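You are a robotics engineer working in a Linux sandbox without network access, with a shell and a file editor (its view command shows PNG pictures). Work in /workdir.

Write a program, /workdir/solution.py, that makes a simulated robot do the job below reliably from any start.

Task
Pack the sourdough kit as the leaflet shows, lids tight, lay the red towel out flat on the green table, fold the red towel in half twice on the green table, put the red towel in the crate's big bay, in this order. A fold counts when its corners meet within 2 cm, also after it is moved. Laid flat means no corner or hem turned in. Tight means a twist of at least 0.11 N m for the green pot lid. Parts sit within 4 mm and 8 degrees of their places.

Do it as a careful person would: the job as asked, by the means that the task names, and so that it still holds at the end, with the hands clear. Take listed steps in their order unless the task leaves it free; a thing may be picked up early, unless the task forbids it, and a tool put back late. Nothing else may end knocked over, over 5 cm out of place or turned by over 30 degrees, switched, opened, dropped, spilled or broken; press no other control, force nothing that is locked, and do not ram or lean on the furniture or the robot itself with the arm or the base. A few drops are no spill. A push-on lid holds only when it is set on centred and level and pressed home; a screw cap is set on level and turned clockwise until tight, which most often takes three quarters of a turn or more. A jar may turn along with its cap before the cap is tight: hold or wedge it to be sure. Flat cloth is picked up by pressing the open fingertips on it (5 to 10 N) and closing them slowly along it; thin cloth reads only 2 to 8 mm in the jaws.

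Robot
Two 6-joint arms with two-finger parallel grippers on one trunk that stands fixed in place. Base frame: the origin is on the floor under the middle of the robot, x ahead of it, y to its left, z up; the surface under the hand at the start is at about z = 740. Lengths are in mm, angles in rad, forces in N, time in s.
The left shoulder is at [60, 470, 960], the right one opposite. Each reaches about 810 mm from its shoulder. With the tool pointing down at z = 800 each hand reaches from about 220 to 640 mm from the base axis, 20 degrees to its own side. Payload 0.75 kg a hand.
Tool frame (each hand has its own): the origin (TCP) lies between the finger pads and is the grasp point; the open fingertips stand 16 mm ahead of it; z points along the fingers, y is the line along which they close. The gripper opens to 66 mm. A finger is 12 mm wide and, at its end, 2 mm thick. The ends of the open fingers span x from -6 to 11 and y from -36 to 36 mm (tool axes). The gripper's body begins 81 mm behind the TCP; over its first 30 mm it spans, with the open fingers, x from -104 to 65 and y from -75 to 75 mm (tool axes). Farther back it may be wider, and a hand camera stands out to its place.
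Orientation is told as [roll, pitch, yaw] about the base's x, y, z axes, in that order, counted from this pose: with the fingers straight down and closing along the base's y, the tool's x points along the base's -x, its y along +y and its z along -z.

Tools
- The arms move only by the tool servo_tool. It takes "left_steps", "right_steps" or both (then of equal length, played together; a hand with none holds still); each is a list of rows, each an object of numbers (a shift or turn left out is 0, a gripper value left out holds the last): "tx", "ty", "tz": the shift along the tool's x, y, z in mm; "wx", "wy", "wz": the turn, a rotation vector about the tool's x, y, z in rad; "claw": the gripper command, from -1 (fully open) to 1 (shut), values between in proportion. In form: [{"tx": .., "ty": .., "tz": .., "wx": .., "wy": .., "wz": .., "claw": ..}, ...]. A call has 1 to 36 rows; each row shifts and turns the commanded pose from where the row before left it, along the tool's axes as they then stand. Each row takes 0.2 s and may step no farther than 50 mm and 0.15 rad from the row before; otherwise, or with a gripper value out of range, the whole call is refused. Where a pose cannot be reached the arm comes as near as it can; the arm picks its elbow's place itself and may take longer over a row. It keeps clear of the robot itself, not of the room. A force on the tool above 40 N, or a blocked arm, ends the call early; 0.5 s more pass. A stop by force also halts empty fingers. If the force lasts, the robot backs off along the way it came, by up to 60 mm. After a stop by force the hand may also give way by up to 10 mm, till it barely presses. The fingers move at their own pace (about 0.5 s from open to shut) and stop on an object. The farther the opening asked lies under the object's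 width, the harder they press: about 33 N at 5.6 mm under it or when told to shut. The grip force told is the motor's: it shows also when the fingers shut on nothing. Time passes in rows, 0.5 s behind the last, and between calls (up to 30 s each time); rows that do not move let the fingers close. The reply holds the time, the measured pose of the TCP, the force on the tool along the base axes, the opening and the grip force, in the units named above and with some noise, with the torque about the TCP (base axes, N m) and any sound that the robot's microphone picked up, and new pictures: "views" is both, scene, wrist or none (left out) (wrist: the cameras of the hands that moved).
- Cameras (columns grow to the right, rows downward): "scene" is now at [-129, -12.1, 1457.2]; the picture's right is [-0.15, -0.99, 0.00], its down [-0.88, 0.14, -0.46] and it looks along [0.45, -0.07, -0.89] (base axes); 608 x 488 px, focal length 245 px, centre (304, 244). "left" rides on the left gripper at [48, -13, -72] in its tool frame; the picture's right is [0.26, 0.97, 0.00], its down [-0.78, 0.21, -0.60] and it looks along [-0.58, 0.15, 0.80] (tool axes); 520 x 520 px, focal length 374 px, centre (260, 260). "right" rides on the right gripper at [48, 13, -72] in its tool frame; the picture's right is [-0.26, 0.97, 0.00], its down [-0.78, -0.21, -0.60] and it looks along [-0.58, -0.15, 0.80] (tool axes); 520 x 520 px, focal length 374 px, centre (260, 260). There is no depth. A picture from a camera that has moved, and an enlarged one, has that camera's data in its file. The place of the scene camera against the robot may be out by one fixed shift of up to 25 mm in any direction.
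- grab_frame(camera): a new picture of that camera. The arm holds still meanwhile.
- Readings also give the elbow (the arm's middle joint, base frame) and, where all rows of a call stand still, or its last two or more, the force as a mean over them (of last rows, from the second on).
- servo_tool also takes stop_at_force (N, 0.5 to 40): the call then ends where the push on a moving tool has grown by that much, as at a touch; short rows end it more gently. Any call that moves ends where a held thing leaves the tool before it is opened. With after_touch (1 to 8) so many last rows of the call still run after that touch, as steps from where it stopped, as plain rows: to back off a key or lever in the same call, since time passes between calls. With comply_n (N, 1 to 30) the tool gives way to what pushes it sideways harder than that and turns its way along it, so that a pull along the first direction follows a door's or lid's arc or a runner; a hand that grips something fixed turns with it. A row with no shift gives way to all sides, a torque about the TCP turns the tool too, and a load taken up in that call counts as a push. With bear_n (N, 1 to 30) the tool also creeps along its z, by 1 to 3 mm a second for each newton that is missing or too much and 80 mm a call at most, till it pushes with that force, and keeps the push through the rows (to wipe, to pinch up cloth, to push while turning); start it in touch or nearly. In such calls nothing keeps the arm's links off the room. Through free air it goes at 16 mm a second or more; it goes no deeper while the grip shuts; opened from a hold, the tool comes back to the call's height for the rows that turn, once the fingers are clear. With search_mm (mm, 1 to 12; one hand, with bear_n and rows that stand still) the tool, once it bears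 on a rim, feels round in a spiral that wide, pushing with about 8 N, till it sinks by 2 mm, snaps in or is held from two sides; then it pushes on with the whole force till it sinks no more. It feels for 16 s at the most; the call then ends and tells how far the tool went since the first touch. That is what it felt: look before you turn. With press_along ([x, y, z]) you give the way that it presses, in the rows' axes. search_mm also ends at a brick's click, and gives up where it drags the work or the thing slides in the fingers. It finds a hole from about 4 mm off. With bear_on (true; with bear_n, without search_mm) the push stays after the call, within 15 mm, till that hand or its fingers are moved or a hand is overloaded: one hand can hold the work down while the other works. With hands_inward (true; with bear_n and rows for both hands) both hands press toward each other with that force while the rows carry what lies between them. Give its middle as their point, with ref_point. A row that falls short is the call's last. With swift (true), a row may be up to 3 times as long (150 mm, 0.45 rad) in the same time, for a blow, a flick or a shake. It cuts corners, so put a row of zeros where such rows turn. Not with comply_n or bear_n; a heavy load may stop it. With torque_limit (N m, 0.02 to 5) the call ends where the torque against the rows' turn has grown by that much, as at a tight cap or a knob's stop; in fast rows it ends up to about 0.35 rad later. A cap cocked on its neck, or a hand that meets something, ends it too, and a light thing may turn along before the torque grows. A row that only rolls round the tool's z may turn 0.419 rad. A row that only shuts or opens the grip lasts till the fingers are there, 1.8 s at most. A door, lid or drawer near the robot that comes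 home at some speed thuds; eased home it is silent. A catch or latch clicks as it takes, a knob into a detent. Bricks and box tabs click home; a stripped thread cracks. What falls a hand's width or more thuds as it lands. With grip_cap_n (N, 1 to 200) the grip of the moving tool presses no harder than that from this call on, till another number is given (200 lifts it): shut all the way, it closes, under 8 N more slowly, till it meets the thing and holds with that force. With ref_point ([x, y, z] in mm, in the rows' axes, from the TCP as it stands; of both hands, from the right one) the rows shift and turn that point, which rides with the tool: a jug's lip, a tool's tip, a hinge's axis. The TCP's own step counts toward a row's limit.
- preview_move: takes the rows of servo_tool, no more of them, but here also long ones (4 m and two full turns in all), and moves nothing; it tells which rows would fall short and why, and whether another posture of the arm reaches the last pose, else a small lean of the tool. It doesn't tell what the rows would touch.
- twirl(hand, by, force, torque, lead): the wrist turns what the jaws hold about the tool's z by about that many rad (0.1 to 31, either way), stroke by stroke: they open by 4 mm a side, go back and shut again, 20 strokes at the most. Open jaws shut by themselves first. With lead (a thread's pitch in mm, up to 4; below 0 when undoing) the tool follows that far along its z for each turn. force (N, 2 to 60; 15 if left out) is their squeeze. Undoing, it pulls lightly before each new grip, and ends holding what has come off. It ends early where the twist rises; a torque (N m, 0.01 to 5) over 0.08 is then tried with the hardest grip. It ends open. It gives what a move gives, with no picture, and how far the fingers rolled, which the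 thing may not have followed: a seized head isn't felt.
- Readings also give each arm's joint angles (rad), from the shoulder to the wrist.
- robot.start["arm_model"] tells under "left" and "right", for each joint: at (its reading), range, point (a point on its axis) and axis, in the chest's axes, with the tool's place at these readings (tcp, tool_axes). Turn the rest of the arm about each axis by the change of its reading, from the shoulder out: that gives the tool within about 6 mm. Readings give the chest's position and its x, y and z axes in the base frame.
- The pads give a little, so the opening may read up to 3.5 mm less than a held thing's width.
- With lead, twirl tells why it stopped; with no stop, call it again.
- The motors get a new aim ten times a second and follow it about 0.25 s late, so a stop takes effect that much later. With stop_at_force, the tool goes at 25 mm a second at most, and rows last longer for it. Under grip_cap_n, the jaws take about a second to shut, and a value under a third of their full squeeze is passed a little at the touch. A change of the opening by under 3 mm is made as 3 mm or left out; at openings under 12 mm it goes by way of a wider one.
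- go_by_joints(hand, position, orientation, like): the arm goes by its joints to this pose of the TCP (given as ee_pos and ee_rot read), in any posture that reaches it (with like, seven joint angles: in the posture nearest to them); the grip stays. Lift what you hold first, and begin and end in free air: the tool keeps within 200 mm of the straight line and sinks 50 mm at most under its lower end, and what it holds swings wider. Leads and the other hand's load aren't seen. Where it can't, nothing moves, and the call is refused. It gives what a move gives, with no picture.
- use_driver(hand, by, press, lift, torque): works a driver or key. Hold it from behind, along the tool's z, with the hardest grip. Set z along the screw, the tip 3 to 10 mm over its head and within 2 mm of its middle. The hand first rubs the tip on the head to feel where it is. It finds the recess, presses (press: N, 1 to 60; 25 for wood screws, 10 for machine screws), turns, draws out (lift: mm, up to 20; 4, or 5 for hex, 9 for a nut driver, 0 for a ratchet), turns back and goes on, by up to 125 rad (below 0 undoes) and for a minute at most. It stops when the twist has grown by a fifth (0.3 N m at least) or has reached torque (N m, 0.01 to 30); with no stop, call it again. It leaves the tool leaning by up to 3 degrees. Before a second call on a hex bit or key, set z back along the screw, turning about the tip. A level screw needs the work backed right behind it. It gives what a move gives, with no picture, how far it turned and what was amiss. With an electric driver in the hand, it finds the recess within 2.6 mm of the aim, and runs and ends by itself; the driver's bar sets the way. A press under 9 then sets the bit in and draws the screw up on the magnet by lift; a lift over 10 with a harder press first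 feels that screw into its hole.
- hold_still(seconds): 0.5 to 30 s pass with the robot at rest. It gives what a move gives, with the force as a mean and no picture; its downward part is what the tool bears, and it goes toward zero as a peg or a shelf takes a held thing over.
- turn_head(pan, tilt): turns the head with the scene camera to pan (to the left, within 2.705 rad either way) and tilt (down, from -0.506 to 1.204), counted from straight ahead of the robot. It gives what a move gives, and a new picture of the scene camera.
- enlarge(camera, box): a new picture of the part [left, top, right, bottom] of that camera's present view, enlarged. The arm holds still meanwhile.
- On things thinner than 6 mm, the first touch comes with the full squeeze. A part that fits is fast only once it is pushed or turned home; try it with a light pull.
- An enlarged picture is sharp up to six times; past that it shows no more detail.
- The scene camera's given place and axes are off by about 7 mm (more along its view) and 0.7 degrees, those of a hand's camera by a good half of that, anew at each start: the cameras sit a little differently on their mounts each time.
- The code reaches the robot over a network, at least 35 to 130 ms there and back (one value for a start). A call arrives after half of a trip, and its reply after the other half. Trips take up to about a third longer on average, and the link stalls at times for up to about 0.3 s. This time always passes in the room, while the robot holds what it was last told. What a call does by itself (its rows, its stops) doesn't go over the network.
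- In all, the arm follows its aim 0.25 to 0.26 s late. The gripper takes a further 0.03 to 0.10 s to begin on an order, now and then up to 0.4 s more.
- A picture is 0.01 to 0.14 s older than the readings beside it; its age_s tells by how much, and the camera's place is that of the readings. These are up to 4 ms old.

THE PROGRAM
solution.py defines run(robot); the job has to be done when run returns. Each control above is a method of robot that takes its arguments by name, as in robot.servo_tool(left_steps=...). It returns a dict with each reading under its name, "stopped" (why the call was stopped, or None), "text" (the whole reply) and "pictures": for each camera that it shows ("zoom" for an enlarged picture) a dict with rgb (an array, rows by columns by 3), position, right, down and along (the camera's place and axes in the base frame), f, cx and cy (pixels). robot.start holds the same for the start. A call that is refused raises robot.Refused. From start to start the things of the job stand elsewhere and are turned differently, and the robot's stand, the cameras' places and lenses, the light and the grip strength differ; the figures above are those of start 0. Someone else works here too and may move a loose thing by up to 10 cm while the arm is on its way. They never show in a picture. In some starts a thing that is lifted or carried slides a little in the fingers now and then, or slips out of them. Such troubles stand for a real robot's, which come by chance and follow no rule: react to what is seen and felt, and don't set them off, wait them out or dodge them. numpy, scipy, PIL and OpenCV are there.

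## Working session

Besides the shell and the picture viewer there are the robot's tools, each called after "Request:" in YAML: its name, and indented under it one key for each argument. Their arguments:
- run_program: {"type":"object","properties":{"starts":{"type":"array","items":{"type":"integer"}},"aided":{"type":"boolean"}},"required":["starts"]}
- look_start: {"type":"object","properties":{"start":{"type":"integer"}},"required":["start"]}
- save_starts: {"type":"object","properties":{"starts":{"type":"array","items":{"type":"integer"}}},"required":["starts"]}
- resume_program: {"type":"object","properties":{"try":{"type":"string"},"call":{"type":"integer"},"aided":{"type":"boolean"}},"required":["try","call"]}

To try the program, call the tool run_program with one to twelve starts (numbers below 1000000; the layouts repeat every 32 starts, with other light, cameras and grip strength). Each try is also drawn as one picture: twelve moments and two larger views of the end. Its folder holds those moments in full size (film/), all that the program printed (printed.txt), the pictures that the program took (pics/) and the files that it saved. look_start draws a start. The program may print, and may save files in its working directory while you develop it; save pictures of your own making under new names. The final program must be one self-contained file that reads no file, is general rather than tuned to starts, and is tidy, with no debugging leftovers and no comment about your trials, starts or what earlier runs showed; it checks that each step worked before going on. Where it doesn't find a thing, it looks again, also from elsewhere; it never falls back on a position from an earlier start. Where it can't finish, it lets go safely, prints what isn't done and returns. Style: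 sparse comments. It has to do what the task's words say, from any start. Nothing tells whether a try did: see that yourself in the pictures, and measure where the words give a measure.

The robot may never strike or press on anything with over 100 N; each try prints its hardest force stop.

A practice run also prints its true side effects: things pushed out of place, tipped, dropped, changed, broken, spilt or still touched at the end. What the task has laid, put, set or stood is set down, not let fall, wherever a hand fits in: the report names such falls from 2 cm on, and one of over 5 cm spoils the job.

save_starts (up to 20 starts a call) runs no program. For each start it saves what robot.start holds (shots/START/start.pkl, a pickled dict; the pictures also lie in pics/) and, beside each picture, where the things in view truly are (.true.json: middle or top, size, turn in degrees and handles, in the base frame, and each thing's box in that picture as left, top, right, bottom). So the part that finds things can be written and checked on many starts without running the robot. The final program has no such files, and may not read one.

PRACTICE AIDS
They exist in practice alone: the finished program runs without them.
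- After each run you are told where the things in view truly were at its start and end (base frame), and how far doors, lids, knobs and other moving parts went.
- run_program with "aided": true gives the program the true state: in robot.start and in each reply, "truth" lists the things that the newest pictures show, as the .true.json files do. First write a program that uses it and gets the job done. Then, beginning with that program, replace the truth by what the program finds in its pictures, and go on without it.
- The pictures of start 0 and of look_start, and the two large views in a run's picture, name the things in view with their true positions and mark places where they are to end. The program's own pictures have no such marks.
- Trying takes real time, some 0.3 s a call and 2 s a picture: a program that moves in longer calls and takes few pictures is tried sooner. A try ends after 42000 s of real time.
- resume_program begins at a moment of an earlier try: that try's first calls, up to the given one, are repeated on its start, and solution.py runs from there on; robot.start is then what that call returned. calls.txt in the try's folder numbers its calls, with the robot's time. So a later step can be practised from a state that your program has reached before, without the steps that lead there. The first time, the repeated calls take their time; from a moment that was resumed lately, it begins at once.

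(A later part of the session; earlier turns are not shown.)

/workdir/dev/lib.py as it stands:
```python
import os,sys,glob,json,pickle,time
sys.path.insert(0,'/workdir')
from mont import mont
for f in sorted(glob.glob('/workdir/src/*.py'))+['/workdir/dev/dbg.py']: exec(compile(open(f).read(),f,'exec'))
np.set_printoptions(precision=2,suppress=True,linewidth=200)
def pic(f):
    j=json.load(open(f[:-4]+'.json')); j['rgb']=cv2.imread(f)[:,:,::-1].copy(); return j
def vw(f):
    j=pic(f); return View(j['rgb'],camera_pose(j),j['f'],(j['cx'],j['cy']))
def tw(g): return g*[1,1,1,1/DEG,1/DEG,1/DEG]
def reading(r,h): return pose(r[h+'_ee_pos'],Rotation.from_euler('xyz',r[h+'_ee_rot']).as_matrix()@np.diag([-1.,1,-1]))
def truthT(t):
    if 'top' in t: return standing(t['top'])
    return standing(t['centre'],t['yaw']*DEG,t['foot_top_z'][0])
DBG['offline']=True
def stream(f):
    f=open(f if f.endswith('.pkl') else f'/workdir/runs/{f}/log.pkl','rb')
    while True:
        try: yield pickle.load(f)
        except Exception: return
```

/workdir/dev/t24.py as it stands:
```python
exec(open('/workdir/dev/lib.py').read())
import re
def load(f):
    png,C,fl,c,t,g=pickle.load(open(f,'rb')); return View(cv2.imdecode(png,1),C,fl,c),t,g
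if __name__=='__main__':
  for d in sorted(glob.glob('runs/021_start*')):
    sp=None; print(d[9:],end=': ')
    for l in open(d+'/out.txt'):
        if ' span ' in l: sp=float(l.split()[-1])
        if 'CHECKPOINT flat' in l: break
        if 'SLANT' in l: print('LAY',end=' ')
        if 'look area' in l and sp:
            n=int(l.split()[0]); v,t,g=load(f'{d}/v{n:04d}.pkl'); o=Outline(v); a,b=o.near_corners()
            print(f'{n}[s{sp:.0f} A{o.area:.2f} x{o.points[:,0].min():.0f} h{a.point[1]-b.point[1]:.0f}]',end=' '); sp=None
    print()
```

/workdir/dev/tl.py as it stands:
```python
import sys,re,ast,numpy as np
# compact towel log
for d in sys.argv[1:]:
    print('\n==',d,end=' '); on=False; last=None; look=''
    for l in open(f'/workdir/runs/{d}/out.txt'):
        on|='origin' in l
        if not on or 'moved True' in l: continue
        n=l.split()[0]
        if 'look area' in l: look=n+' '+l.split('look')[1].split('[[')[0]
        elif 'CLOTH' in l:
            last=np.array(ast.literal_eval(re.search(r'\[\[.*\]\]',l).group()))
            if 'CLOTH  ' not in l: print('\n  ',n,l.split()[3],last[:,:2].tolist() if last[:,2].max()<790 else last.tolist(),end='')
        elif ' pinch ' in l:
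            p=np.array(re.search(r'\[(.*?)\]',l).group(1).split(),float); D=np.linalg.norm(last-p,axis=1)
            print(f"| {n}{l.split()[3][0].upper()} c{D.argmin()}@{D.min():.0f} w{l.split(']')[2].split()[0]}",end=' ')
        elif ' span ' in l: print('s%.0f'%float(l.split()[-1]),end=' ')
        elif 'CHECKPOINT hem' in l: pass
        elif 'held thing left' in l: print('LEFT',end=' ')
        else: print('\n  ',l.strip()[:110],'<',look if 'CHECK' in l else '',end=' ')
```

View /workdir/v/a.png

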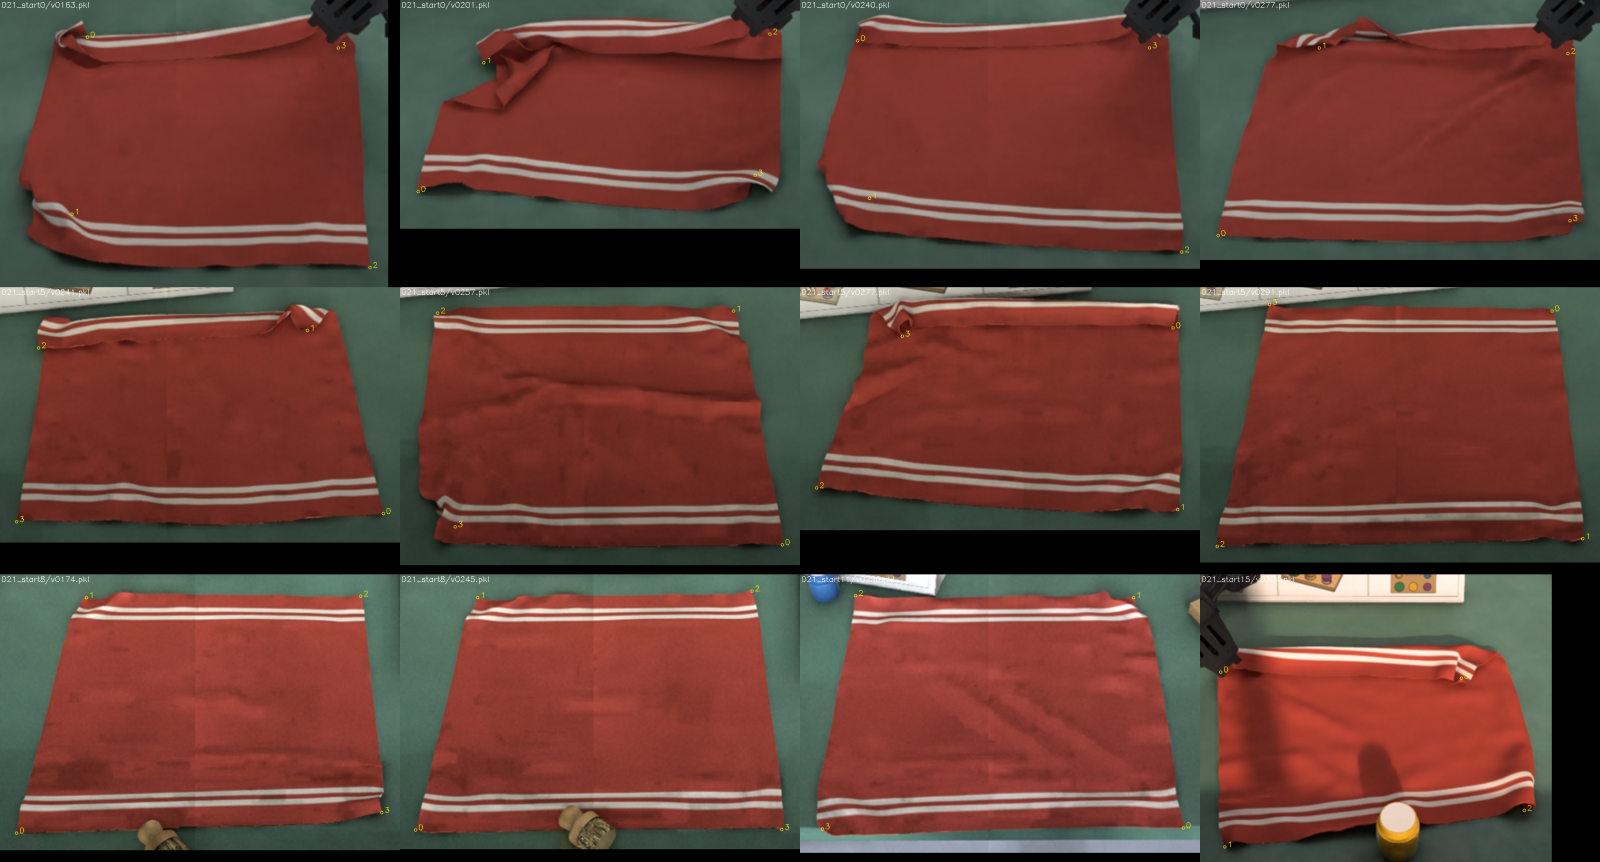

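```bash
cd /workdir && python3 dev/t24.py; python3 dev/tl.py 021_start{2,4,15,22,25} | grep -v "^   [0-9]* \(laid\|hung\)" | sed -e 's/! servo_tool.*<//' | tr -d '\n' | sed -e 's/==/\n==/g' -e 's/ w[0-9.]*//g' -e 's/  */ /g' | cut -c1-1100
```

```text
start0: 118[s336 A0.44 x337 h0] 137[s269 A0.53 x321 h111] 158[s330 A0.78 x293 h332] 177[s425 A0.51 x377 h474] 195[s299 A0.73 x359 h376] 218[s487 A0.51 x376 h281] 235[s358 A0.86 x287 h343] 253[s407 A0.49 x368 h415] 271[s302 A0.90 x324 h391] 292[s476 A0.48 x407 h462] 
start1: 125[s435 A0.53 x352 h236] 141[s333 A0.65 x317 h369] LAY 162[s322 A1.01 x261 h392] 
start10: 134[s469 A0.54 x361 h202] 152[s338 A0.91 x292 h390] LAY 172[s303 A1.03 x267 h398] 
start11: 125[s432 A0.54 x375 h255] 142[s308 A0.77 x354 h342] 164[s398 A0.47 x402 h444] 182[s278 A0.69 x386 h361] LAY 204[s362 A0.89 x288 h388] 217[s306 A0.71 x397 h379] LAY 250[s311 A1.00 x275 h387] 263[s345 A0.84 x327 h357] LAY 283[s270 A0.96 x243 h364] 318[s304 A0.67 x418 h396] LAY 338[s372 A0.79 x321 h401] 350[s287 A0.34 x469 h267] 370[s238 A0.34 x498 h214] 
start15: 138[s351 A0.35 x435 h343] 162[s321 A0.28 x453 h261] 181[s321 A0.29 x456 h323] 202[s313 A0.21 x554 h333] 220[s298 A0.26 x487 h339] 240[s304 A0.22 x521 h332] 260[s367 A0.43 x404 h341] 280[s409 A0.43 x409 h328] 299[s372 A0.79 x307 h347] 319[s480 A0.51 x387 h485] 
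start2: 153[s353 A0.40 x369 h68] 173[s279 A0.61 x328 h162] 193[s327 A0.79 x299 h292] 213[s383 A0.43 x384 h448] 230[s260 A0.40 x432 h281] 261[s250 A0.45 x421 h142] 283[s354 A0.35 x437 h250] 302[s300 A0.34 x497 h290] 326[s331 A0.42 x417 h244] 
start22: 140[s394 A0.48 x334 h208] 170[s294 A0.81 x271 h339] 194[s496 A0.50 x366 h476] 213[s348 A0.80 x274 h378] 233[s429 A0.46 x369 h439] 250[s325 A0.35 x339 h291] 268[s212 A0.37 x430 h246] 293[s378 A0.35 x414 h250] 311[s312 A0.61 x340 h311] 338[s499 A0.49 x380 h478] 
start25: 137[s353 A0.53 x328 h246] 157[s341 A0.64 x291 h302] 179[s421 A0.50 x392 h344] 197[s341 A0.41 x353 h265] 
start3: 134[s387 A0.49 x382 h250] 152[s299 A0.77 x330 h375] LAY 174[s307 A1.02 x262 h396] 
start4: 134[s344 A0.25 x515 h367] 152[s340 A0.35 x490 h392] LAY 193[s379 A0.46 x389 h363] 211[s256 A0.72 x318 h342] 235[s442 A0.52 x349 h56] 252[s343 A0.62 x299 h257] 272[s362 A0.51 x325 h257] 303[s315 A0.56 x340 h229] 
start5: 133[s333 A0.49 x371 h260] 194[s250 A0.54 x394 h154] 218[s333 A0.51 x324 h107] 236[s351 A0.85 x303 h393] LAY 257[s307 A0.94 x258 h358] 271[s319 A0.83 x324 h387] LAY 291[s356 A1.01 x264 h392] 
start8: 135[s439 A0.46 x392 h347] 154[s344 A0.88 x293 h394] LAY 174[s377 A1.00 x260 h392] 187[s343 A0.86 x300 h384] 207[s453 A0.50 x371 h224] 225[s339 A0.88 x292 h392] LAY 245[s312 A1.01 x264 h394] 259[s365 A0.82 x305 h372] 280[s428 A0.48 x382 h470] 300[s279 A0.74 x328 h304] 326[s493 A0.54 x379 h461] 345[s340 A0.69 x330 h365] LAY 367[s308 A0.88 x242 h382] 

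== 021_start2 123 235s origin [268. 73.5 740. ] [np.int64(90), np.int64(45), np.int64(0)] (0, 0, 6) < | 130L c3@39 | 142R c1@37 s353 | 162L c0@36 s279 | 183R c3@35 s327 | 203L c1@48 s383 | 222R c0@5 s260 236 440s TROUBLE the towel cannot be reached < | 251L c1@16 s250 270 505s | 272R c3@24 s354 | 292L c0@55 s300 311 581s | 313R c3@76 s331 | 336L c1@25 336 622s TROUBLE the towel does not lie flat < 
== 021_start4 102 193s origin [268. 78.5 740. ] [np.int64(45), np.int64(0), np.int64(90)] (0, 0, 6) < | 109R c3@45 | 121L c1@23 s344 142 267s | 144R c3@43 s340 155 295s SLANT 45 < 157 295s TROUBLE the towel cannot be reached < | 167R c3@34 | 178L c1@49 s379 201 375s | 203R c0@23 s256 | 221L c2@43 s442 | 244R c1@42 s343 | 261L c3@80 s362 277 511s TROUBLE the towel cannot be reached < 290 536s | 291R c1@39 s315 LEFT | 313L c2@39 | 325L c2@44 325 598s TROUBLE the towel does not lie flat < 
== 021_start15 105 224s origin [268. 30. 740.] [np.int64(90), np.int64(45), np.int64(0)] (0, 0, 6) < | 111R c3@47 122 256s | 124L c0@26 s351 146 298s | 148R c2@82 s321 171 339s | 173L c1@37 s321 190 376s | 192R c3@16 s313 211 413s | 213L c1@37 s298 229 449s | 231R c3@45 s304 | 250L c1@33 s367 268 523s | 270R c3@3 s409 | 289L c0@36 s372 | 308R c2@28 s480 | 328L c1@30 328 635s TROUBLE the towel does not lie flat < 
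== 021_start22 105 231s origin [268. 30. 740.] [np.int64(0), np.int64(90), np.int64(45)] (0, 0, -8) < | 112R c3@19 LEFT | 125L c1@56 s394 148 314s | 150R c0@43 160 339s | 162R c0@48 s294 | 181L c2@19 s496 | 204L c3@37 s348 | 222R c1@94 s429 | 242R c2@15 s325 | 260L c1@49 s212 | 279R c3@35 s378 | 303L c0@33 s312 | 321R c2@43 s499 | 349L c1@40 349 682s TROUBLE the towel does not lie flat < 
== 021_start25 103 196s origin [268. 76.9 740. ] [np.int64(0), np.int64(90), np.int64(45)] (0, 0, -8) < | 110L c3@47 122 230s | 124R c1@12 s353 | 146L c0@36 s341 | 167R c2@90 s421 | 188L c1@21 s341 202 369s TROUBLE the towel cannot be reached < 216 395s | 218R c2@27 229 418s | 231R c2@36 242 442s | 244R c2@45 248 455s TROUBLE the fingers miss the towel < 257 468s TROUBLE the towel cannot be reached < 267 484s TROUBLE the towel cannot be reached < 277 500s TROUBLE the towel cannot be reached < 287 516s TROUBLE the towel cannot be reached < 301 542s | 302R c3@20 302 543s TROUBLE the towel does not lie flat < 
```

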